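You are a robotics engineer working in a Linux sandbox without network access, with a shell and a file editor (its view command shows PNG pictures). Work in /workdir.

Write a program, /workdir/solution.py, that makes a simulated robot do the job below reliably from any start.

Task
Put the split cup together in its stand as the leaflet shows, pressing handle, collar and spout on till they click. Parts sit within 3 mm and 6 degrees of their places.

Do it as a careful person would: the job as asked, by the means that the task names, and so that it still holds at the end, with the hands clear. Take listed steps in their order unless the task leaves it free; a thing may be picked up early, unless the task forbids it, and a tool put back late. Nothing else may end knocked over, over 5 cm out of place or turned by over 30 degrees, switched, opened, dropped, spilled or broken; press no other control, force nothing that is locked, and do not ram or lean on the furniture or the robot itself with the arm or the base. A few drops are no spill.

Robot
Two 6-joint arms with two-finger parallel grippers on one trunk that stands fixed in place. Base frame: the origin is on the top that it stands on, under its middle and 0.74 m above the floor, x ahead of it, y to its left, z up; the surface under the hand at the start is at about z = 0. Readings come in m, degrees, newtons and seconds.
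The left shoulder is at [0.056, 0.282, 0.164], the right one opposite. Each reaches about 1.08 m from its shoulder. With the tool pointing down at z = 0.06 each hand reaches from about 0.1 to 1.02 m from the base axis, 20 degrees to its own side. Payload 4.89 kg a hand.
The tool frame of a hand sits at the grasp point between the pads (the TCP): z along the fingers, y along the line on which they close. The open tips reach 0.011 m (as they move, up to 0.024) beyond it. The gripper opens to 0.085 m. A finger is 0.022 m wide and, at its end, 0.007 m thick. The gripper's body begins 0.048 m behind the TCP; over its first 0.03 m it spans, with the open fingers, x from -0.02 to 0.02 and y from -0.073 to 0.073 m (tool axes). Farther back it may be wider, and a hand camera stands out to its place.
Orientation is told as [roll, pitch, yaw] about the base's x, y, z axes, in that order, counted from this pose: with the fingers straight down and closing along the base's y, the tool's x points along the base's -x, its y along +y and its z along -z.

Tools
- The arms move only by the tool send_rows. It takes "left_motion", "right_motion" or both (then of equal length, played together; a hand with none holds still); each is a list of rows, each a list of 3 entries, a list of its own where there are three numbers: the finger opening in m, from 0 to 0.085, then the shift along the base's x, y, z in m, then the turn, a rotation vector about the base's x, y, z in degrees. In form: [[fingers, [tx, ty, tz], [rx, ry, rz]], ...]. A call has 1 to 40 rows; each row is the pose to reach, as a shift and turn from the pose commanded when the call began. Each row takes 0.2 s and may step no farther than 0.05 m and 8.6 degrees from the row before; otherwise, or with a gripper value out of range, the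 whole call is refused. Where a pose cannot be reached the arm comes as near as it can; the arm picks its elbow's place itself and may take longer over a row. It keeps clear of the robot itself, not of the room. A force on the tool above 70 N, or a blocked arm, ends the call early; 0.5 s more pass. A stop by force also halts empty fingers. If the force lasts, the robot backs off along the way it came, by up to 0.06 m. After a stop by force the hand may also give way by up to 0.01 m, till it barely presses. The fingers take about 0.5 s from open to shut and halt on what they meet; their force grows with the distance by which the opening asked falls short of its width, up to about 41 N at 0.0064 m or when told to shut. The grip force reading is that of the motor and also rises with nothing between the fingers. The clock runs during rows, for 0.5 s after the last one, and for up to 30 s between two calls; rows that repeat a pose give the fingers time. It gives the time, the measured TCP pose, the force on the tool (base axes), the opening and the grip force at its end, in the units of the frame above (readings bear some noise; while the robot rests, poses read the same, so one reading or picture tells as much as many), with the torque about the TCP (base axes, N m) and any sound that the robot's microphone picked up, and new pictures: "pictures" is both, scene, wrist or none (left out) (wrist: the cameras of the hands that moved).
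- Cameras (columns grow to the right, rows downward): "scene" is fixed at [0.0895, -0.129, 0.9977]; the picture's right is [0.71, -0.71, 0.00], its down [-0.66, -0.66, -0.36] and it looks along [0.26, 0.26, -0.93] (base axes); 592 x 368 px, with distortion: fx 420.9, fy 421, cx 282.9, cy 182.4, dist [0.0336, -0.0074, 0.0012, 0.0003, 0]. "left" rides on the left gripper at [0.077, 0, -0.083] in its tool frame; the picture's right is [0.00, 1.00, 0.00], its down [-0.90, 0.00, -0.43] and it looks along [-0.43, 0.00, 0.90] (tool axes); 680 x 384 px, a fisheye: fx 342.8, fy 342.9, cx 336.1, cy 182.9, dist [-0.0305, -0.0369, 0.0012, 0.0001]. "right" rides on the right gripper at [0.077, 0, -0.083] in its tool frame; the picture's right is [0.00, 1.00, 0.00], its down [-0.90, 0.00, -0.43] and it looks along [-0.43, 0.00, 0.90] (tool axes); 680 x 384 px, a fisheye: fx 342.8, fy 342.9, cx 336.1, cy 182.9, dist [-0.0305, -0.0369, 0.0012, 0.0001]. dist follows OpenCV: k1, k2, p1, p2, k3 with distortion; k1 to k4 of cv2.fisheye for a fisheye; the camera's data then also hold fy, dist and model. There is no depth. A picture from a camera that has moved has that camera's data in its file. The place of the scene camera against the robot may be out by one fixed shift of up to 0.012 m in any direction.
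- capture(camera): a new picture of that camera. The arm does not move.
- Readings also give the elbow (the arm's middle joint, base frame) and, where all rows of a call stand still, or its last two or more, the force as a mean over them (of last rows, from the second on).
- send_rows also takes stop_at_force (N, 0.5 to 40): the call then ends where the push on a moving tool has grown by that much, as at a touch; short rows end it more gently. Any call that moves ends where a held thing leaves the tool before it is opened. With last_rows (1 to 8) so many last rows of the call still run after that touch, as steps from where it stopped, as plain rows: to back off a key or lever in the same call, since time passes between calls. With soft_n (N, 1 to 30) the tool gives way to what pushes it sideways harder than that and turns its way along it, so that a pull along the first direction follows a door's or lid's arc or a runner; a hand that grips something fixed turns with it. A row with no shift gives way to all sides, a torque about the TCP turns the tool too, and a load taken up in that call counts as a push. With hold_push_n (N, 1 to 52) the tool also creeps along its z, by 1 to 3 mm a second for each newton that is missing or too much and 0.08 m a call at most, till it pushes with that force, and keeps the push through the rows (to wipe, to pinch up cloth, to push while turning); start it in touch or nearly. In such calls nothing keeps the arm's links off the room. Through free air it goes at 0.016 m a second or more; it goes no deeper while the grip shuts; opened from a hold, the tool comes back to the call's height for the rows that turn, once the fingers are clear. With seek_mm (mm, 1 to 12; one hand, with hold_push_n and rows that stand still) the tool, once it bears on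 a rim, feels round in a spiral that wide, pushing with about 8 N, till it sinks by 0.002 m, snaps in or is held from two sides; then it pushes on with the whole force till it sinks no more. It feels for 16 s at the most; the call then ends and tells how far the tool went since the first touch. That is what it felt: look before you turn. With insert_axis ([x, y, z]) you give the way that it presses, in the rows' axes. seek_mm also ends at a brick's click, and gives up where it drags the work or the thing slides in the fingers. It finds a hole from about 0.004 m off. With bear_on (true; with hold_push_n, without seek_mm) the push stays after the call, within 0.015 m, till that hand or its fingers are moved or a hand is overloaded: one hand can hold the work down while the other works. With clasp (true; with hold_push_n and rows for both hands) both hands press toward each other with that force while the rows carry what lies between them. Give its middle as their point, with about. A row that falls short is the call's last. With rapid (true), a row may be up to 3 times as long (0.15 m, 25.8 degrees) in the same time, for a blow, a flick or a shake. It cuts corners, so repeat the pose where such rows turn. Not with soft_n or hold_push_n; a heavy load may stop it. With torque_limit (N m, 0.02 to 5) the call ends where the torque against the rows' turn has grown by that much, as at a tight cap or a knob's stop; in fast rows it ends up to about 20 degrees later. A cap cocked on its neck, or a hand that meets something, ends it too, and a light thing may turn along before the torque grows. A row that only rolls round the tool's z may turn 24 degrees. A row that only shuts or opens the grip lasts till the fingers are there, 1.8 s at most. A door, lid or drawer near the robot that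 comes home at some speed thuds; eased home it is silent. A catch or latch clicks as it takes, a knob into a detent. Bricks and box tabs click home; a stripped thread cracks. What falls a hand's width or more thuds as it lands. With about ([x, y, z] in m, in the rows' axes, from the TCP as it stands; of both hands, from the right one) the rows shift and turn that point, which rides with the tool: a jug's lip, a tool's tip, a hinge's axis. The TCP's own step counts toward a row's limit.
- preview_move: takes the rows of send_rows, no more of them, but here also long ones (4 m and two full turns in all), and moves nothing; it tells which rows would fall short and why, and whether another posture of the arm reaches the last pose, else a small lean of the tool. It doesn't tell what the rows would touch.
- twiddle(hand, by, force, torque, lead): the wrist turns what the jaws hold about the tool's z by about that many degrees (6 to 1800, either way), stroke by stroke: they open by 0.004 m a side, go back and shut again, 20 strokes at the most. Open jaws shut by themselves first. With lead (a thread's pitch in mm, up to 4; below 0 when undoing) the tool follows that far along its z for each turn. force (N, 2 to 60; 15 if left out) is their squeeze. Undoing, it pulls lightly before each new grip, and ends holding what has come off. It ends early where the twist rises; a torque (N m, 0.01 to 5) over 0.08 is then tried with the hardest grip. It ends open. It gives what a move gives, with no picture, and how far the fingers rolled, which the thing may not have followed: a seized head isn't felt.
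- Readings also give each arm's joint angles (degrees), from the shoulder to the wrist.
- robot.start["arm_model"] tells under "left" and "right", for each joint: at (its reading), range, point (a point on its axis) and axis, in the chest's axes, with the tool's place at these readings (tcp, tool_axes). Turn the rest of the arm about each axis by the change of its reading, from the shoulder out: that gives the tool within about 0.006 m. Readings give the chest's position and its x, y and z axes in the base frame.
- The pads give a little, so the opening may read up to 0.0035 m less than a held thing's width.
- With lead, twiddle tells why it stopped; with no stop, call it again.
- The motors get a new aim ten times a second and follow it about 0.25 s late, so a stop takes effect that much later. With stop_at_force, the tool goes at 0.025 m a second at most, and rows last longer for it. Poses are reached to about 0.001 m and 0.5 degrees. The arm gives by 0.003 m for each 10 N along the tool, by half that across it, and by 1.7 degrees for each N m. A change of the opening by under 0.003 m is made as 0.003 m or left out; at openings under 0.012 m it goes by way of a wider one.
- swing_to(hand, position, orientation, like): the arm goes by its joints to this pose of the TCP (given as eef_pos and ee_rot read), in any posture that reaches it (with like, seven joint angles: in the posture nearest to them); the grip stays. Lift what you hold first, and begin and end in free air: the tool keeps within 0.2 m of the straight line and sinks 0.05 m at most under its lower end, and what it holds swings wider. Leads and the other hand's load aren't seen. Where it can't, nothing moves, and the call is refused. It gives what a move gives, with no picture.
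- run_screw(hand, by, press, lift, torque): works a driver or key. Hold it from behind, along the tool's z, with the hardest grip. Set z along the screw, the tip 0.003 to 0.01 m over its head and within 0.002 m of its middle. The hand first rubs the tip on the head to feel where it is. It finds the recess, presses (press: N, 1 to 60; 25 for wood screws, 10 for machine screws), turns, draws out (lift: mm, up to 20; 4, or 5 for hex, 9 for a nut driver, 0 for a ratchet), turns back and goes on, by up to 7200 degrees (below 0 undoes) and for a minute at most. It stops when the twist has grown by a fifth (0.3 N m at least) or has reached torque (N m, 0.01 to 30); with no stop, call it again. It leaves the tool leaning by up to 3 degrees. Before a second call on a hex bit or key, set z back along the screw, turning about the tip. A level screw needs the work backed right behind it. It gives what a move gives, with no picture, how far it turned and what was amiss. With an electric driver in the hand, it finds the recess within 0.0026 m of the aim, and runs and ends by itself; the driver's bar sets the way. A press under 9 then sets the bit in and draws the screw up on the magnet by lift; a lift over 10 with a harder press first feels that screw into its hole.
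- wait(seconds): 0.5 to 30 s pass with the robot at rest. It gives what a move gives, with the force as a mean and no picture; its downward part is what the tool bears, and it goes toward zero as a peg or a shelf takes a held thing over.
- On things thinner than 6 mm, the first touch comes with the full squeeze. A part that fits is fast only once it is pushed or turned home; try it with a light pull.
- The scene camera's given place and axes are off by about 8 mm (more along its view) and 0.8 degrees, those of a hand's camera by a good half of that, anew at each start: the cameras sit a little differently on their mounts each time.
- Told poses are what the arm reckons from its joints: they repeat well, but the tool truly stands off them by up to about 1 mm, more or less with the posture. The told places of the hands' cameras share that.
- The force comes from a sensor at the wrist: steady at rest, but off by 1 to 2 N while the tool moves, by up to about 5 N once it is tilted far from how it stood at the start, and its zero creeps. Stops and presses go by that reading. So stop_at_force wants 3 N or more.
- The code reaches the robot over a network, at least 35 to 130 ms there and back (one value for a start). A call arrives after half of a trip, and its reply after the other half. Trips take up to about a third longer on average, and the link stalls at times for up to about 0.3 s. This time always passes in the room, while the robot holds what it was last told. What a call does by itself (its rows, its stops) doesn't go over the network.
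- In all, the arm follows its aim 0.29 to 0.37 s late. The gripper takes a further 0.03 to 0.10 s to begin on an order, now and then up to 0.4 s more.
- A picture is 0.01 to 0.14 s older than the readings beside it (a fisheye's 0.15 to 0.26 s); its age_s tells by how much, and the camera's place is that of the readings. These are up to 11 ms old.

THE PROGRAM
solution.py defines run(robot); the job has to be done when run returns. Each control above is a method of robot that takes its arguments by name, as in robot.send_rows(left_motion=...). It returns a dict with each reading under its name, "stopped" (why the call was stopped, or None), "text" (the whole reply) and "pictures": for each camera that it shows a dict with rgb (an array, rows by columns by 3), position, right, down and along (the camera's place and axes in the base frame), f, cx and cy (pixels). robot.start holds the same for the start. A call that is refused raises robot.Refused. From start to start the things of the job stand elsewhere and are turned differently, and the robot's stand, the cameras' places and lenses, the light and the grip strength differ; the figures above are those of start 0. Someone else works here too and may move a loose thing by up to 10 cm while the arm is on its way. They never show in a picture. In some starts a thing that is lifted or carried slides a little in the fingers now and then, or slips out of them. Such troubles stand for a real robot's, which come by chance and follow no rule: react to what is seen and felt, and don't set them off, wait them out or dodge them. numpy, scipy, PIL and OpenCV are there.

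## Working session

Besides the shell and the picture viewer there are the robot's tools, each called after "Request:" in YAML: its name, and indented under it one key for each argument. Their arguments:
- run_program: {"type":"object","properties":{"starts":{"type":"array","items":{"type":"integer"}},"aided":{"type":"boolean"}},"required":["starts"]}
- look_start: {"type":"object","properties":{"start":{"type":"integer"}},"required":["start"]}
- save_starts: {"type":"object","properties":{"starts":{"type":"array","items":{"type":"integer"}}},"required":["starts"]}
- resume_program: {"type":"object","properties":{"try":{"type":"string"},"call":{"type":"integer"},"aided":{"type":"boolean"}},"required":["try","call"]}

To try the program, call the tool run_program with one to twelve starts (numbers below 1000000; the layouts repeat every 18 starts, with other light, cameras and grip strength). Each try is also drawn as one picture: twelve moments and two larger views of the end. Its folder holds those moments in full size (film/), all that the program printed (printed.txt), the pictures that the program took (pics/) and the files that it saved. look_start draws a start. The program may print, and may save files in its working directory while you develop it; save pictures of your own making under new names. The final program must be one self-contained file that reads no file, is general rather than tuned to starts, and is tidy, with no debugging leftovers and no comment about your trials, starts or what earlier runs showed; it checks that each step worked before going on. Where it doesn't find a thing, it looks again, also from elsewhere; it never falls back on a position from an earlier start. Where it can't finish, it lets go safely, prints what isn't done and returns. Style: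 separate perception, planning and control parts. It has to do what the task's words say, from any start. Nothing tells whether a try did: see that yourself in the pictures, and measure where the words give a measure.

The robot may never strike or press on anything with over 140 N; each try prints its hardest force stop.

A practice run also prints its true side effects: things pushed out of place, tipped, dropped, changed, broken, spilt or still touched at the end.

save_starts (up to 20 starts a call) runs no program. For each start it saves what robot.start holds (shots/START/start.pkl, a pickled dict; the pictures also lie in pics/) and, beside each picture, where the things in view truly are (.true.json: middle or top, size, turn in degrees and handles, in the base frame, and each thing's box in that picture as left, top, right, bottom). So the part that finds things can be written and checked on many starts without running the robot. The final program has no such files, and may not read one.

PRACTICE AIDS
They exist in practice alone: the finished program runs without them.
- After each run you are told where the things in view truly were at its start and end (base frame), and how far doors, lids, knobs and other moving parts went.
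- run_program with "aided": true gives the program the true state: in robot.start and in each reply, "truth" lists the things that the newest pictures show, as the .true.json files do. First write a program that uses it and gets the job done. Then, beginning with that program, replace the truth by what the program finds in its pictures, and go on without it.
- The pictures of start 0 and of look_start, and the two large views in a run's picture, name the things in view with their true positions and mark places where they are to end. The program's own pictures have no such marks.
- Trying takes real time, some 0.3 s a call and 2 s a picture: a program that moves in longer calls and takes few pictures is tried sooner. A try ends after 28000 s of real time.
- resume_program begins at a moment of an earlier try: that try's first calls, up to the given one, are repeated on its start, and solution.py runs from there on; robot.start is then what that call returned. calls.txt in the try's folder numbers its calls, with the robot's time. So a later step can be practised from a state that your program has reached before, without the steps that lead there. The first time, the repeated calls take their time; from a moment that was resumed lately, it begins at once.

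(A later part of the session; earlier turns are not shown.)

View /workdir/runs/020_start57/film.png

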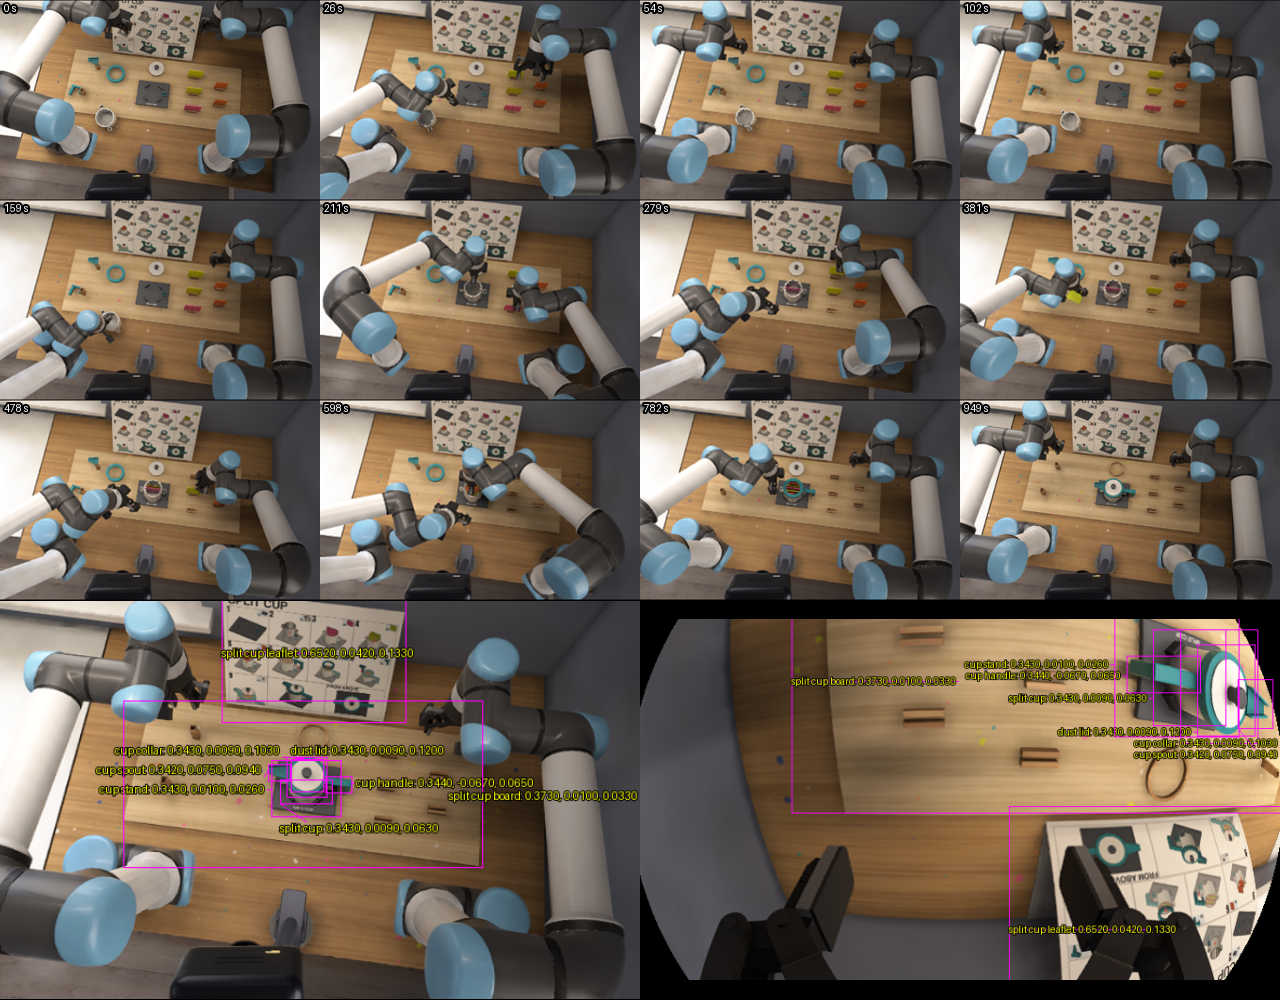

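```bash
cd /workdir && cat src/10_shapes.py && grep -n -A45 "DROP medium divider lift" runs/020_start55/log.txt | cut -c1-230
```

```text
# ======================================================================================
# The kit and the gripper. Each part's frame has z up as it is when assembled; the x of
# stand and cup points to the handle. Numbers are in mm.
# ======================================================================================

def spun(corners, angle):
    return carry(turn(Z, angle), corners)


def trough(back, tip, floor):
    """The spout's tapered, rising channel, by its half widths and its floor's height at the back."""
    return np.array([[x, side * half, z + rise] for x, half, rise in ((14.5, back, 0), (-33.4, tip, 4.1))
                     for side in (-1, 1) for z in (floor, 65.5)]) * MM


def ribs():
    return [Solid(spun(box(inner, np.sqrt(41.5 ** 2 - y ** 2), y - 1, y + 1, 3, 77), angle), "white", traced=False)
            for groove, inner in ((0, 33.5), (13, 30.5), (-13, 30.5), (26, 22), (-26, 22))
            for y in (groove - 3.1, groove + 3.1) for angle in (0, 180)]


def divider(length, colour):
    return Shape(Solid(box(-length / 2, length / 2, -1.5, 1.5, 0, 75), colour))


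SHAPES = {
    "stand": Shape(
        Solid(rounded_box(-80, 80, -65, 65, -14, 0, 4), "grey"),
        *[Solid(spun(box(44, 52, -13, 13, 0, 20), a), "grey", traced=False) for a in (45, 135, 225, 315)],
        *[Solid(box(48, 66, y - 2.5, y + 2.5, 0, 14), "teal") for y in (-6, 6)]),
    "cup": Shape(
        Solid(drum(43.2, 0, 80), "white", drum(40, 3, 80)),
        Solid(box(48, 64, -10, 10, 32, 60), "white", box(50.3, 61.9, -8, 8, 35, 60)),
        Solid(box(-64, -48, -8, 8, 32, 60), "white", box(-61.9, -50.3, -6, 6, 35, 60)),
        *[Solid(spun(box(42, 48, -4, 4, 32, 60), a), "white", traced=False) for a in (0, 180)],
        Solid(box(43, 63, -3, 3, 0.5, 32), "teal"),
        *ribs()),
    "long divider": divider(78, "pink"),
    "medium divider": divider(73, "lime"),
    "short divider": divider(56, "orange"),
    "handle": Shape(
        Solid(rounded_box(-11, 52, -9, 9, 24, 34, 2.2), "teal"),
        Solid(rounded_box(37.2, 51.7, -8.6, 8.6, -21.7, 26, 3.5), "teal"),
        Solid(box(-4.6, 4.6, -6.4, 6.4, 0.3, 24), "teal")),
    "collar": Shape(
        Solid(drum(47.9, 8, 16), "teal", drum(34.6, 8, 16)),
        Solid(drum(47.9, 0, 8), "teal", drum(45, 0, 8))),
    "spout": Shape(
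        Solid(trough(19, 9, 52.5), "teal", trough(16, 6, 55.5)),
        Solid(box(-7, 7, -7.7, 7.7, 24, 52), "teal"),
        Solid(box(-4.5, 4.5, -4.5, 4.5, 0, 24), "teal")),
    "lid": Shape(
        Solid(drum(39.1, 7, 10), "white"),
        Solid(drum(34, 0, 7), "white", traced=False),
        Solid(drum(8.8, 10, 24.4, 20), "grey"),
        Solid(drum(11.7, 24.4, 31.5, 24), "grey")),
}

BOARD_THICKNESS, STAND_HEIGHT = 9 * MM, 14 * MM
RACKS = ((200, -60), (200, 30), (200, 120), (330, -15), (330, 75))

# The board with its holders, in the frame of the stand that is fixed on it.
SHAPES["board"] = Shape(
    Solid(box(-440, 440, -140, 200, -23, -14), "wood", traced=False),
    *[Solid(box(x - 22, x + 22, y - 10, y + 10, -14, 1), "wood", box(x - 22, x + 22, y - 2.2, y + 2.2, -14, 1), False)
      for x, y in RACKS],
    Solid(box(-309, -291, 96, 114, -14, 42), "wood", box(-305.5, -294.5, 99.5, 110.5, 18, 42), False),
    Solid(box(-352, -336, -50, -30, -14, 42), "wood", traced=False),
    Solid(drum(42, -14, -6, 24) + 140 * MM * Y, "wood", drum(35, -14, -6, 24) + 140 * MM * Y, False))

# What bounds the working space round the board: the table, the leaflet, two walls and a sill.
SHAPES["room"] = Shape(*[Solid(corners, "room", traced=False) for corners in (
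    box(-900, 900, -600, 600, -60, -23),
    np.array([[x, y, z] for x in (-300, 300) for y, z in ((198, -23), (335, 252), (430, 252), (430, -23))]) * MM,
    box(-900, 900, 400, 500, -23, 1200),
    box(605, 700, -600, 500, -23, 1200),
    box(-900, -265, 330, 430, 85, 140))])

# The bracket and pole that carry the scene camera, in the base frame.
SHAPES["mast"] = Shape(*[Solid(corners, "room", traced=False) for corners in (
    box(-130, 75, -55, 55, 0, 140),
    np.vstack([box(-20, 20, -20, 20, 117, 118), box(-180, -140, -20, 20, 699, 700)]))])


def resting(kind, down, period=360, level=BOARD_THICKNESS):
    """The part's pose at rest with this direction of its own downward, and the turn after which it looks the same."""
    pose = pose_of(axes=Rotation.align_vectors([-Z], [unit(down)])[0].as_matrix())
    return shift(z=level - carry(pose, SHAPES[kind].corners)[:, 2].min()) @ pose, period


RESTS = {
    "stand": [resting("stand", -Z)],
    "cup": [resting("cup", -Z)],
    **{kind: [resting(kind, -Z, 180), resting(kind, Y, 180)]
       for kind in ("long divider", "medium divider", "short divider")},
    "handle": [resting("handle", Y), resting("handle", -Y)],
    "collar": [resting("collar", -Z, 1)],
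    "spout": [resting("spout", -Z, level=41 * MM)],
    "lid": [resting("lid", -Z, 1)],
}


def fingertip(gap):
    """How far the tips reach beyond the TCP at this opening."""
    return np.sqrt(0.0575 ** 2 - (gap / 2 - 0.0057) ** 2) - 0.033


@functools.lru_cache(maxsize=None)
def gripper_at(millimetres):
    h, tip = millimetres / 2, fingertip(millimetres * MM) / MM
    swing = np.arctan2(37, 44) - np.arcsin((h - 5.7) / 57.5) - 0.12
    crank_y, crank_z = 30.6 + 31.7 * np.cos(swing), -83.5 + 31.7 * np.sin(swing)
    links = (
        [(11, h, tip), (11, h + 7.5, tip), (11, h + 7.5, tip - 38), (11, h, tip - 38)],
        [(7.5, h + 7, tip - 5), (7.5, h + 13, tip - 6), (13.5, h + 31, tip - 45), (13.5, h + 28, tip - 55),
         (13.5, h + 2, tip - 49), (13.5, h + 2, tip - 39)],
        [(19.5, h + 2, tip - 43), (19.5, h + 8, tip - 38.5), (19.5, h + 13, tip - 45), (19.5, 19, -82), (19.5, 7, -80)],
        [(14, h + 19, tip - 52), (14, h + 31, tip - 46), (14, crank_y + 7, crank_z + 2), (14, crank_y + 3, crank_z - 7),
         (14, 30, -90), (14, crank_y - 6, crank_z)])
    pieces = [np.array(link) * MM * [1, side, 1] for link in links for side in (-1, 1)]
    pieces = [np.vstack([piece, piece * [-1, 1, 1]]) for piece in pieces]
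    pieces += [box(-15, 15, -25, 25, -105, -48), box(-15, 15, -43, 43, -105, -70), drum(38, -160, -103, 12),
               box(-57, -30, -18, 18, -121, -82), box(62, 99, -14, 14, -116, -81), box(36, 66, -6, 6, -127, -103)]
    return Shape(*[Solid(corners, "black", traced=False) for corners in pieces])


def gripper_shape(gap):
    """The gripper with its camera, in its tool frame."""
    return gripper_at(int(np.clip(round(gap / MM), 0, 85)))
84:DROP medium divider lift [463.4 -140.6 53.3] rpy [ 2.2 -0.1 90. ]
85-  #94 t=213.5 r n=3 g=15 d=[0. 0. 0.] r=0  -> [ 466.6 -140.7  136.6] F [-0.2, 0.4, -0.7] gap 14.8/0.1 
86-MISHAP the part was dropped on purpose
87-  #96 t=215.9 r n=3 g=12 d=[0. 0. 0.] r=0  -> [ 466.6 -140.7  136.6] F [0.0, 0.5, -0.5] gap 11.9/0.1 
88-  #97 t=219.1 l n=12 g=85 d=[204.3 143.9   7.5] r=42  -> [420.4 284.7 270.5] F [0.1, -0.1, 0.3] gap 85.3/0.0 
89-  #98 t=223.8 r n=19 g=12 d=[ -46.5 -144.4  133.3] r=90  -> [ 419.5 -285.   269.9] F [0.1, 0.1, -0.2] gap 11.9/0.1 
90-  #99 t=225.6 r n=5 g=12 d=[ 0.2 -0.   0. ] r=0  -> [ 419.6 -285.   269.9] F [0.3, -0.1, -0.1] gap 11.9/0.1 
91-  #100 t=229.5 r n=15 g=12 d=[ 58.5 175.7 -20. ] r=69  -> [ 477.8 -109.2  250.1] F [1.9, 0.4, 1.0] gap 11.9/0.0 
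92-  #101 t=231.3 r n=3 g=85 d=[0. 0. 0.] r=0  -> [ 477.8 -109.2  250.1] F [1.8, 0.2, 1.0] gap 85.3/0.1 
93-  #104 t=235.4 r n=10 g=85 d=[ -49.  -104.1  -74.9] r=35  -> [ 429.3 -213.4  175.3] F [-0.7, 0.6, -0.6] gap 85.3/0.0 
94-  #107 t=240.2 r n=14 g=85 d=[-45.2  67.4  -0. ] r=60  -> [ 384.3 -145.7  175. ] F [-0.3, -0.2, -0.6] gap 85.3/0.1 
95-FIND v[23, 24, 25] 9.2s medium divider ['medium divider [468.8 -141.1 83.9] rpy [175.1  -0.  -90.1] sup 0.96 ev 353 vs truth [-0.4 -0.1 -0.5] tilt 5']
96-  #110 t=255.2 r n=18 g=12 d=[ 89.7   4.8 -33.1] r=86  -> [ 474.2 -141.4  142.2] F [0.3, 0.0, 0.4] gap 12.2/0.0 
97-PLAN medium divider 0.2s ('right', 'grasp', '[0.0 0.0 -8.3] rpy [0. 0. 0.]', 'w', 3.0, 'lean 5')
98-TRACK v26 True medium divider [469.0 -141.1 83.6] rpy [175.2   0.1 -90. ] sup 0.97 ev 477 vs truth [-0.1 -0.  -0.8] tilt 5
99-  #113 t=258.7 r n=7 g=12 d=[ -1.8   0.1 -22.3] r=0  -> [ 472.4 -141.4  119.8] F [-0.3, 0.3, 0.2] gap 12.2/0.0 
100-  #114 t=261.5 r n=10 g=12 d=[ -2.5   0.1 -27.9] r=0 {'stop_at_force': 8} -> [ 469.9 -141.    91.7] F [0.5, 0.2, 0.5] gap 12.2/0.0 
101-  #115 t=263.0 r n=3 g=0 d=[0. 0. 0.] r=0  -> [ 469.5 -141.    91.8] F [-2.0, 0.2, 0.8] gap 2.9/41.2 
102-  #116 t=266.6 r n=14 g=0 d=[ 0.  0. 45.] r=0 {'stop_at_force': 35} -> [ 469.4 -141.   136.9] F [0.4, 0.0, -0.6] gap 2.9/41.9 
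103-SEAT [355.6 59.5 101.8] rpy [-180.     0.   -89.9] lean 0
104-  #117 t=270.3 r n=14 g=0 d=[-113.9  200.6   64.3] r=5  -> [355.5  59.6 201.3] F [0.4, -0.1, 0.0] gap 2.9/41.8 
105-WATCH 0.1s 9 [array([ 39.09, -40.63, 140.21, 127.54,  93.87,   7.39])]
106-  #118 t=274.9 l n=17 g=85 d=[-192.6 -152.5  -15.4] r=42  -> [227.3 132.  254.9] F [0.9, 0.0, -0.3] gap 85.3/0.0 
107-HELD v[27, 28] True medium divider [-0.2 -0.2 7.5] rpy [0.1 0.1 0.2] sup 0.80 ev 178 vs truth [ 0.1 -0.2  0.4] tilt 0 at [355.8 59.7 193.9] rpy [-179.6    0.1  -90.2] mate [342.8 59.6 22.8] rpy [  0.    0.  -89.9] 0.75 2.5s
108-  #122 t=280.6 r n=6 g=0 d=[-0.1 -0.2 -9.9] r=0  -> [355.8  59.6 191.3] F [0.2, -0.2, -0.3] gap 2.9/41.3 
109-HELD v[29, 30] True medium divider [-0.2 -0.1 7.6] rpy [0.2 0.1 0.3] sup 0.73 ev 161 vs truth [ 0.3 -0.2  0.3] tilt 0 at [355.9 59.8 183.8] rpy [-179.5    0.   -89.8] mate [342.7 59.7 22.8] rpy [  0.   0. -90.] 0.74 0.7s
110-  #126 t=284.4 r n=5 g=0 d=[ 0.   0.  -2.8] r=0  -> [355.7  59.6 188.2] F [0.2, 0.2, -0.1] gap 2.9/40.9 
111-  #127 t=287.3 r n=11 g=0 d=[  0.   0. -10.] r=0 {'stop_at_force': 6} -> [355.5  59.3 178.8] F [0.1, -0.3, -0.1] gap 2.9/41.5 
112-  #128 t=292.3 r n=21 g=0 d=[  0.    0.  -49.4] r=0 {'stop_at_force': 6} -> [355.6  59.5 129.5] F [-0.1, 0.0, -0.3] gap 2.9/41.6 
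113-LOWER medium divider True height 20.1
114-  #129 t=293.9 r n=3 g=12 d=[0. 0. 0.] r=0  -> [355.6  59.5 129.5] F [-0.3, -0.1, 0.2] gap 11.9/0.2 
115-  #130 t=296.6 r n=10 g=12 d=[ 0.2 -0.1 50. ] r=0  -> [355.6  59.3 179.1] F [0.1, 0.2, -0.3] gap 11.9/0.0 
116-PLACED v[31, 32] True medium divider [356.3 60.2 26.4] rpy [  0.4  -0.3 -89.6] sup 0.53 ev 69 vs truth [-0.   0.4 -1.1] tilt 0
117-  #134 t=301.9 r n=11 g=12 d=[  23.  -200.5  -36.8] r=2  -> [ 378.8 -141.3  142.6] F [0.2, 0.2, 0.2] gap 11.9/0.1 
118-PLAN medium divider 0.2s ('right', 'grasp', '[0.0 0.0 83.3] rpy [180.   0. 180.]', 'w', 3.0, 'lean 2')
119-TRACK v33 True medium divider [373.2 -140.4 8.6] rpy [ 2.1 -0.2 90. ] sup 0.98 ev 482 vs truth [ 0.6 -0.5 -1. ] tilt 2
120-  #137 t=305.4 r n=7 g=12 d=[ -1.4   0.4 -22.7] r=0  -> [ 377.3 -141.1  119.5] F [-0.1, 0.3, 0.4] gap 11.9/0.0 
121-  #138 t=308.1 r n=10 g=12 d=[ -1.    0.2 -27.9] r=0 {'stop_at_force': 8} -> [ 376.5 -140.7   92.3] F [0.1, -0.4, 0.5] gap 11.9/0.1 
122-  #139 t=309.7 r n=3 g=0 d=[0. 0. 0.] r=0  -> [ 376.6 -140.7   92.2] F [-0.2, 0.0, 2.6] gap 2.9/41.7 
123-  #140 t=313.3 r n=14 g=0 d=[ 0.  0. 45.] r=0 {'stop_at_force': 35} -> [ 376.3 -141.   136.7] F [0.3, -0.2, -0.8] gap 2.9/42.2 
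124-SEAT [329.7 59.7 26.8] rpy [-0. -0. 90.] lean 0
125-  #141 t=316.8 r n=13 g=0 d=[-46.7 200.5  64.2] r=2  -> [329.6  59.8 200.8] F [0.2, 0.2, 0.0] gap 2.9/41.6 
126-WATCH 0.1s 14 [array([ 39.3, -40.5, 140.2, 127.6,  94.1,   7.7])]
127-HELD v[34, 35] True medium divider [-0.3 -0.4 82.8] rpy [ 179.8   -0.2 -179.5] sup 0.76 ev 166 vs truth [ 0.8 -0.7  0.6] tilt 0 at [329.8 60.3 118.1] rpy [-0.  -0.  89.6] mate [342.9 59.5 22.8] rpy [  0.1   0.  -89.7] 0.77 2.2
128-  #145 t=322.5 r n=6 g=0 d=[ 0.  -0.9 -9.4] r=1  -> [329.6  58.8 191.7] F [0.1, 0.1, 0.0] gap 2.9/42.0 
129-HELD v[36, 37] True medium divider [-0.3 -0.4 83.0] rpy [ 179.8   -0.2 -179.6] sup 0.80 ev 175 vs truth [-0.3 -0.6  0.2] tilt 0 at [329.7 59.4 108.7] rpy [ 0.   0.  90.5] mate [342.8 59.5 22.8] rpy [  0.1   0.  -89.7] 0.74 0.7
```

```bash
cd /workdir && cat src/30_search.py src/40_scene.py
```

```text
# ======================================================================================
# Perception, part 2: finding a part anywhere in the pictures
# ======================================================================================

def unexplained(view, colour, known, inside):
    """Where the picture has this colour within the working area, less the grippers and the known things."""
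    height, width = view.lit.shape
    rays = view.rays(np.stack(np.meshgrid(np.arange(1, width, 3), np.arange(1, height, 3)), -1))
    expected = view.cast(rays.reshape(-1, 3), [*known, *view.grippers])[2].reshape(rays.shape[:2])

    def mask(cells):
        cells = cv2.dilate(cells.astype(np.uint8), np.ones((3, 3), np.uint8))
        return np.kron(cells, np.ones((3, 3), np.uint8))[:height, :width] > 0

    area = mask(inside(view.on_level(rays, 0.01)) | inside(view.on_level(rays, 0.1)))
    explained = mask(np.isin(expected, (colour, "black")))
    if colour == "white":
        brightness = view.rgb[..., 1]
        explained |= mask(expected == "grey") & (brightness < 0.8 * np.median(brightness[view.lit > 0]))
    match = likeness(cv2.GaussianBlur(view.rgb, (0, 0), 0.8), colour)
    return (match * area * view.lit * ~explained).astype(np.float32)


def seeds(view, match, shape, most=5):
    """Rays to the densest patches of a colour map, at the size that the shape would have."""
    size = view.camera.focal[0] * shape.radius / view.eye[2]
    dense = cv2.GaussianBlur(cv2.medianBlur(match, 3), (0, 0), 0.5 * size)
    rays = []
    while len(rays) < most and dense.max() > 0.04:
        spot = cv2.minMaxLoc(dense)[3]
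        rays.append(view.rays(spot))
        cv2.circle(dense, spot, int(1.5 * size), 0, -1)
    return rays


class Window:
    """A small pinhole picture of a colour map round a spot, in which a shape's outline is slid about."""
    CELLS = 22

    def __init__(self, view, match, spot, shape, known):
        self.view, self.shape, self.spot = view, shape, spot
        ray, cell = unit(spot - view.eye), 1.2 * shape.radius / np.linalg.norm(spot - view.eye) / self.CELLS
        right = unit(np.cross(ray, view.pose[:3, 1]))
        u, v = np.meshgrid(*2 * [np.arange(-2 * self.CELLS, 2 * self.CELLS + 1) * cell])
        rays = unit(ray + u[..., None] * right + v[..., None] * np.cross(ray, right))
        self.match = sample(match, view.pixels(view.eye + rays))
        self.rays = rays[self.CELLS:-self.CELLS, self.CELLS:-self.CELLS]
        self.open_to = view.cast(self.rays.reshape(-1, 3), known)[0] + 15 * MM

    def slide(self, attitude):
        """The best score of the outline in this attitude, and the ray on which it is reached."""
        placed = [(self.shape, centred(self.shape, attitude, self.spot))]
        depth, _, colour, _ = cast(self.view.eye, self.rays.reshape(-1, 3), placed)
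        whole, inner = (mask.reshape(self.rays.shape[:2]).astype(np.float32)
                        for mask in (colour == self.shape.colour, (colour == self.shape.colour) & (depth < self.open_to)))
        rim = cv2.dilate(whole, np.ones((7, 7), np.uint8)) - whole
        scores = cv2.matchTemplate(self.match, (inner - rim) / max(inner.sum(), 1), cv2.TM_CCORR)
        _, score, _, (column, row) = cv2.minMaxLoc(scores)
        return score * inner.sum() ** 0.15 / self.CELLS ** 0.3, self.rays[row, column]


def centred(shape, attitude, spot):
    """The shape's pose in this attitude with its middle on the spot."""
    return moved(attitude, spot - carry(attitude, shape.middle))


def resting_guesses(view, kind, known, inside):
    """Scored rough poses of a part at rest, from how well its outline covers the picture's patches of its colour."""
    shape = SHAPES[kind]
    match = unexplained(view, shape.colour, known, inside)
    for ray, (rest, period) in itertools.product(seeds(view, match, shape), RESTS[kind]):
        attitudes, height = [turn(Z, yaw) @ rest for yaw in range(0, period, 15)], carry(rest, shape.middle)[2]
        window = Window(view, match, view.on_level(ray, height), shape, [])
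        score, nearer = max(map(window.slide, attitudes[::2]), key=lambda slid: slid[0])
        if score > 0.2:
            slid = list(map(Window(view, match, view.on_level(nearer, height), shape, []).slide, attitudes))
            for k, (score, best) in enumerate(slid):
                if score >= max(0.3, slid[k - 1][0], slid[(k + 1) % len(slid)][0]):
                    yield score, centred(shape, attitudes[k], view.on_level(best, height))


def crossing(views, rays):
    """Where two rays come nearest to each other, and by how much they miss."""
    lengths = np.linalg.lstsq(np.column_stack([rays[0], -rays[1]]), views[1].eye - views[0].eye, rcond=None)[0]
    ends = [view.eye + length * ray for view, length, ray in zip(views, lengths, rays)]
    return np.mean(ends, 0), np.linalg.norm(ends[0] - ends[1])


def tumbled_guesses(views, kind, known, inside):
    """Scored rough poses of a part that may lie anyhow, from two pictures."""
    shape, count = SHAPES[kind], 110
    attitudes = [turn(Z, 137.5 * k) @ turn(Y, np.arccos(1 - (2 * k + 1) / count) / DEG) @ turn(Z, spin)
                 for k in range(count) for spin in range(0, RESTS[kind][0][1], 20)]
    matches = [unexplained(view, shape.colour, known, inside) for view in views]
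    for rays in itertools.product(*[seeds(view, match, shape, 3) for view, match in zip(views, matches)]):
        spot, miss = crossing(views, rays)
        if miss < 0.6 * shape.radius and -0.02 < spot[2] < 0.18:
            for some in (attitudes[::7], attitudes):
                windows, found = [Window(view, match, spot, shape, known) for view, match in zip(views, matches)], []
                for attitude in some:
                    scores, best = zip(*[window.slide(attitude) for window in windows])
                    middle, miss = crossing(views, best)
                    found.append((np.mean(scores) - miss / shape.radius, middle, attitude))
                score, spot, _ = max(found, key=lambda guess: guess[0])
                if score < 0.15:
                    break
            else:
                yield from ((score, centred(shape, attitude, middle)) for score, middle, attitude in found if score > 0.15)


def agreement(views, body, others):
    """For each colour of the body that is in sight, how well the pictures have it there."""
    matches = defaultdict(list)
    for view in views:
        points = carry(body.seen_in(view), body.shape.flesh)
        pixels = view.pixels(points)[None]
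        _, _, colour, owner = view.cast(unit(points - view.eye), [body, *others, *view.grippers])
        seen = (owner == 0) & (sample(view.lit, pixels, cv2.INTER_NEAREST)[0] > 0)
        for name in set(colour[seen]):
            matches[name].extend(likeness(sample(view.rgb, pixels)[0, seen & (colour == name)], name))
    return {name: np.mean(values) for name, values in matches.items() if len(values) >= 8}


def shows(view, body, others):
    return agreement([view], body, others).get(body.shape.colour, 0) > 0.3


def merit(views, body, others):
    """How well a fitted body's edges and colours agree with the pictures."""
    return body.fidelity * body.evidence ** 0.25 * (1 + min(agreement(views, body, others).values(), default=0))


def same_place(a, b, shape):
    return np.linalg.norm(carry(a, shape.corners) - carry(b, shape.corners), axis=1).max() < 0.3 * shape.radius


def borne_out(kind, guesses, first, views, known, spread, tries):
    """Fits the best guesses to the pictures that gave them and then to all. Yields the parts that stand up to it."""
    tried = []
    for _, pose in sorted(guesses, key=lambda guess: -guess[0]):
        if len(tried) < tries and not any(same_place(pose, other, SHAPES[kind]) for other in tried):
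            tried.append(pose)
            body = Body(kind, pose).expect_resting(*spread)
            fit(first, [body], known, COARSE)
            if body.support > 0.35 and len(views) > len(first):
                fit(views, [body], known, FINE)
            if body.support > 0.45 and body.evidence > 30 and any(shows(view, body, known) for view in first):
                yield body


def look_alike(kind):
    """A turn of the part that leaves it looking much the same though it would no longer fit, or None."""
    spin = {"collar": turn(X, 180), "long divider": turn(Y, 90), "medium divider": turn(Y, 90)}.get(kind)
    middle = pose_of(SHAPES[kind].middle)
    return None if spin is None else middle @ spin @ inverse(middle)


def likelier_pose(body, views, others):
    """The body's pose or, if the pictures fit that clearly better, its look-alike."""
    spin = look_alike(body.kind)
    if spin is None:
        return body.pose
    trials = [Body(body.kind, pose, body.hand).expect_resting(2, 2, 2, 2) for pose in (body.pose, body.pose @ spin)]
    for trial in trials:
        fit(views, [trial], others, FINE)
    return trials[1].pose if trials[1].fidelity > trials[0].fidelity + 0.025 else body.pose


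def search(kind, views, known, inside, mislaid=False, hints=()):
    """The part of this kind that the pictures bear out best, or None.

    A part is taken to be at rest, unless it is mislaid: then it may lie anyhow, or at one of the hinted poses.
    """
    found, sightings = [], 0
    for view in views:
        if sightings < 2 or mislaid:
            bodies = list(borne_out(kind, resting_guesses(view, kind, known, inside), [view], views, known, (6, 10, 10, 4), 6))
            found, sightings = found + bodies, sightings + bool(bodies)
    if mislaid:
        found += borne_out(kind, [(1, pose) for pose in hints], views, views, known, (3, 3, 2, 4), len(hints))
        plainest = sorted(views, key=lambda view: -unexplained(view, SHAPES[kind].colour, known, inside).sum())
        for pair in itertools.combinations(plainest, 2):
            found += borne_out(kind, tumbled_guesses(pair, kind, known, inside), pair, views, known, (12, 12, 8, 8), 30)
            if any(body.support > 0.6 for body in found):
                break
    best = max((body for body in found if inside(body.middle)), key=lambda body: merit(views, body, known), default=None)
    if best is not None and mislaid:
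        best.pose = likelier_pose(best, views, known)
    return best


def calibrate(views, stand, inside):
    """Fits the stand and the cameras' mounts to pictures from several sides."""
    cameras = list({id(view.camera): view.camera for view in views}.values())
    traces = []
    for view in views:
        alone = search("stand", [view], [], inside)
        if alone is not None and np.all(np.array(apart(alone.pose, stand.pose)) < (0.04, 10)):
            traces += [replace(edges, body=stand) for edges in fit([view], [alone], reaches=(2,))]
    stand.pose = pose_of([*stand.pose[:2, 3], BOARD_THICKNESS + STAND_HEIGHT]) @ turn(Z, heading(stand.pose[:3, 0]))
    stand.expect_resting(0.1, 5, 20, 0.5)
    for camera in cameras:
        camera.expect((0.4, 0.4, 0.4, 3, 3, 3))
    for tolerance in (40, 20, 10, 5, 3):
        adjust(traces, [stand, *cameras], tolerance)
    used = [edges.view for edges in traces]
    fit(used, [stand], reaches=SETTLED, loose=cameras + [view.sway.expect(SWAY) for view in used])


# ======================================================================================
# Perception, part 3: what is known of the scene
# ======================================================================================

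KIT = ("cup", "collar", "handle", "spout", "lid", "long divider", "medium divider", "medium divider",
       "short divider", "short divider")


def swaying(views, scale=2):
    return [view.sway.expect(scale * np.array(SWAY), prior=np.eye(4)) for view in views]


def best_start(kind, hand, poses, views, others, spread, frame):
    """Fits a part from each of the poses and returns the pose that the pictures bear out best. The first is favoured."""
    trials = [Body(kind, pose, hand).expect(spread, frame) for pose in poses]
    for trial in trials:
        fit(views, [trial], others, COARSE)
    merits = [merit(views, trial, others) for trial in trials]
    merits[0] *= 1.1
    return trials[int(np.argmax(merits))].pose


class Scene:
    """The stand and what is fixed with it, the loose parts, the fitted ones and the one in a hand."""

    def __init__(self):
        self.stand = self.held = self.last_seen = None
        self.fixtures, self.loose, self.fitted = [Body("mast", np.eye(4))], [], []
        self.fallen = set()

    def bodies(self, without=None):
        return [body for body in (*self.fixtures, *self.loose, *self.fitted) if body is not without]

    def in_sight(self, *without):
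        """All that can hide something in a picture."""
        bodies = [body for body in (*self.bodies(), self.held) if body not in (None, *without)]
        return [body for body in bodies if body.shape.colour != "room"]

    def load(self, hand):
        return self.held if self.held and self.held.hand == hand else None

    def mate(self, kind):
        return next(body for body in (self.stand, *self.fitted) if body.kind == kind)

    def inside(self, points):
        """Whether points lie over the part of the table where the kit can be."""
        if self.stand is None:
            return (points[..., 0] > 0.05) & (points[..., 0] < 0.65) & (np.abs(points[..., 1]) < 0.6)
        local = carry(inverse(self.stand.pose), points)
        return (np.abs(local[..., 0] - 0.03) < 0.58) & (local[..., 1] > -0.4) & (local[..., 1] < 0.21)

    def anchor(self, stand):
        self.stand, self.last_seen = stand.expect(None), stand.middle
        self.fixtures[1:] = [stand, Body("board", stand.pose), Body("room", stand.pose)]

    def missing(self):
        known = Counter(body.kind for body in (*self.loose, *self.fitted, self.held) if body)
        return list((Counter(KIT) - known).elements())

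    def find(self, kind, views, **options):
        """Adds a part of this kind to the loose ones, if the pictures show one that isn't known yet."""
        part = search(kind, views, self.in_sight(), self.inside, **options)
        if part is not None:
            corners = carry(part.pose, part.shape.corners)
            sunk = min(body.shape.clearance(carry(inverse(body.pose), corners), np.zeros(len(corners)), 0)
                       for body in self.fixtures)
            part.pose = moved(part.pose, -sunk * Z)
            part.views = [view for view in views if shows(view, part, self.in_sight())]
            self.loose.append(part)

    def forget(self, part, where):
        self.loose, self.fitted = ([body for body in group if body is not part] for group in (self.loose, self.fitted))
        self.held, self.last_seen = None if part is self.held else self.held, where

    def track(self, part, view):
        """Brings a part at rest up to date from a new picture. Returns whether the picture bears it out."""
        others = self.in_sight(part, self.held)
        trial = Body(part.kind, part.pose).expect_resting(1.5, 2, 2.5, 1)
        fit([view], [trial], others, FINE)
        if trial.support < 0.4 or not shows(view, trial, others):
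            return False
        earlier = [old for old in part.views[-3:] if shows(old, trial, others)]
        part.pose, part.views = trial.pose, earlier + [view]
        fit(part.views, [part.expect_resting(2, 3, 3, 1.5)], others, FINE, swaying(earlier, 1))
        return True

    def gauge_held(self, views, mate=None, afresh=False):
        """Measures the held part, and the part that takes it, against the stand. Returns whether it was seen.

        Afresh, it also tries the poses into which the part may have slid in the fingers.
        """
        held, spread, pads = self.held, (1.5, 4, 1.5, 3, 1, 3), shift(z=15 * MM)
        if afresh:
            slid = [shift(z=drop * MM) @ pads @ turn(Y, angle) @ inverse(pads) @ held.pose
                    for drop in (0, 7) for angle in (0, -9, 9, -20, 20, -33, 33)]
            held.pose = best_start(held.kind, held.hand, slid, views, self.in_sight(held), spread, pads)
        bodies = [held.expect(spread, pads)] + ([self.stand] if mate else [])
        if mate not in (None, self.stand):
            bodies.append(mate.expect_resting(0.15, 1.2, 1, 0.3, mate.seat))
        fit(views, bodies, self.in_sight(*bodies), COARSE, swaying(views) if mate else [])
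        if afresh and held.kind in self.fallen:
            held.pose = likelier_pose(held, views, self.in_sight(held))
        return held.support > 0.4 and held.evidence > 15

    def gauge_placed(self, part, views):
        """A part that was let go over its seat, as the pictures show it there or on the way down; None if they don't."""
        others = self.in_sight(part)
        starts = [moved(part.seat, height * Z) for height in np.arange(0, (part.pose - part.seat)[2, 3] + 3 * MM, 7 * MM)]
        found = Body(part.kind, best_start(part.kind, None, starts, views, others, (2, 2, 2, 1.5, 1.5, 4), pose_of(part.middle)))
        fit(views, [found.expect_resting(2, 2, 1.5, 4), self.stand], self.in_sight(part, self.stand), FINE, swaying(views))
        seen = found.support > 0.25 and found.evidence > 15 and agreement(views, found, others).get(part.shape.colour, 0) > 0.4
        return found if seen else None
```

Request:
run_program:
  starts: [58,59,60]
  aided: true

```text
start 58: the program ran to its end; ended at 1137 s after 508 calls; force stops 0; side effects: none; picture: runs/021_start58/film.png
truly, at the start (base frame, m): split cup middle [0.199, 0.219, 0.049], turned 171.0 degrees; long divider middle [0.234, -0.14, 0.047], turned -90.0 degrees; medium divider middle [0.324, -0.14, 0.047], turned -90.0 degrees; medium divider middle [0.414, -0.14, 0.047], turned -90.0 degrees; short divider middle [0.279, -0.27, 0.047], turned -90.0 degrees; short divider middle [0.369, -0.27, 0.047], turned -90.0 degrees; dust lid middle [0.433, 0.06, 0.026], turned -90.0 degrees; cup handle middle [0.225, 0.311, 0.018], turned 3.0 degrees; cup collar middle [0.414, 0.266, 0.017], turned -9.0 degrees; cup spout middle [0.398, 0.37, 0.076], turned -90.0 degrees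; split cup leaflet middle [0.6, 0.072, 0.133], turned -90.0 degrees; split cup board middle [0.323, 0.06, 0.033], turned -90.0 degrees; cup stand middle [0.293, 0.06, 0.026], turned -90.0 degrees
truly, at the end (base frame, m): split cup middle [0.293, 0.059, 0.063], turned -90.0 degrees; dust lid middle [0.293, 0.059, 0.12], turned -89.0 degrees; cup handle middle [0.294, -0.017, 0.065], turned -89.0 degrees; cup collar middle [0.293, 0.059, 0.103], turned -6.0 degrees; cup spout middle [0.293, 0.125, 0.094], turned -90.0 degrees; split cup leaflet middle [0.6, 0.072, 0.133], turned -90.0 degrees; cup stand middle [0.293, 0.06, 0.026], turned -90.0 degrees; split cup board middle [0.323, 0.06, 0.033], turned -90.0 degrees
drops [('cup', 'mid'), ('short divider', 'hover'), ('handle', 'hover')] True
Trying again, as the part was dropped on purpose.
Trying again, as the cup has turned in the fingers.
Trying again, as the part was dropped on purpose.
Trying again, as the handle is not seen where it was.
Trying again, as the part was dropped on purpose.
Trying again, as the fingers did not get hold of the handle.
Trying again, as the fingers did not get hold of the handle.
Trying again, as the fingers did not get hold of the handle.
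The cup is put together.

start 59: the program ran to its end; ended at 836 s after 388 calls; force stops 0; side effects: none; picture: runs/021_start59/film.png
truly, at the start (base frame, m): split cup middle [0.221, 0.234, 0.049], turned -39.0 degrees; long divider middle [0.234, -0.14, 0.047], turned -90.0 degrees; medium divider middle [0.324, -0.14, 0.047], turned -90.0 degrees; medium divider middle [0.414, -0.14, 0.047], turned -90.0 degrees; short divider middle [0.279, -0.27, 0.047], turned -90.0 degrees; short divider middle [0.369, -0.27, 0.047], turned -90.0 degrees; dust lid middle [0.433, 0.06, 0.026], turned -90.0 degrees; cup handle middle [0.209, 0.348, 0.018], turned 12.0 degrees; cup collar middle [0.41, 0.222, 0.017], turned 36.0 degrees; cup spout middle [0.398, 0.37, 0.076], turned -90.0 degrees; split cup leaflet middle [0.598, 0.06, 0.133], turned -90.0 degrees; split cup board middle [0.323, 0.06, 0.033], turned -90.0 degrees; cup stand middle [0.293, 0.06, 0.026], turned -90.0 degrees
truly, at the end (base frame, m): split cup middle [0.294, 0.06, 0.063], turned -90.0 degrees; dust lid middle [0.293, 0.059, 0.12], turned -89.0 degrees; cup handle middle [0.293, -0.017, 0.065], turned -90.0 degrees; cup collar middle [0.294, 0.06, 0.103], turned 37.0 degrees; cup spout middle [0.293, 0.126, 0.094], turned -88.0 degrees; split cup leaflet middle [0.598, 0.06, 0.133], turned -90.0 degrees; cup stand middle [0.293, 0.06, 0.026], turned -90.0 degrees; split cup board middle [0.323, 0.06, 0.033], turned -90.0 degrees
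drops [('medium divider', 'high'), ('short divider', 'lift'), ('spout', 'hover')] True
Trying again, as the part was dropped on purpose.
Trying again, as the part was dropped on purpose.
Trying again, as the part was dropped on purpose.
The cup is put together.

start 60: the program ran to its end; ended at 826 s after 403 calls; force stops 0; side effects: none; picture: runs/021_start60/film.png
truly, at the start (base frame, m): split cup middle [0.253, 0.259, 0.049], turned 177.0 degrees; long divider middle [0.284, -0.14, 0.047], turned -90.0 degrees; medium divider middle [0.374, -0.14, 0.047], turned -90.0 degrees; medium divider middle [0.464, -0.14, 0.047], turned -90.0 degrees; short divider middle [0.329, -0.27, 0.047], turned -90.0 degrees; short divider middle [0.419, -0.27, 0.047], turned -90.0 degrees; dust lid middle [0.483, 0.06, 0.026], turned -90.0 degrees; cup handle middle [0.195, 0.149, 0.018], turned 51.0 degrees; cup collar middle [0.433, 0.272, 0.017], turned 150.0 degrees; cup spout middle [0.448, 0.37, 0.076], turned -90.0 degrees; split cup leaflet middle [0.648, 0.06, 0.133], turned -90.0 degrees; split cup board middle [0.373, 0.06, 0.033], turned -90.0 degrees; cup stand middle [0.343, 0.06, 0.026], turned -90.0 degrees
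truly, at the end (base frame, m): split cup middle [0.343, 0.059, 0.063], turned -90.0 degrees; dust lid middle [0.344, 0.059, 0.12], turned -88.0 degrees; cup handle middle [0.343, -0.017, 0.065], turned -90.0 degrees; cup collar middle [0.343, 0.059, 0.103], turned 151.0 degrees; cup spout middle [0.344, 0.125, 0.094], turned -90.0 degrees; cup stand middle [0.343, 0.06, 0.026], turned -90.0 degrees; split cup board middle [0.373, 0.06, 0.033], turned -90.0 degrees; split cup leaflet middle [0.648, 0.06, 0.133], turned -90.0 degrees
drops [('long divider', 'mid'), ('handle', 'mid'), ('lid', 'hover')] True
Trying again, as the part was dropped on purpose.
Trying again, as the part was dropped on purpose.
Trying again, as the part was dropped on purpose.
The cup is put together.
```

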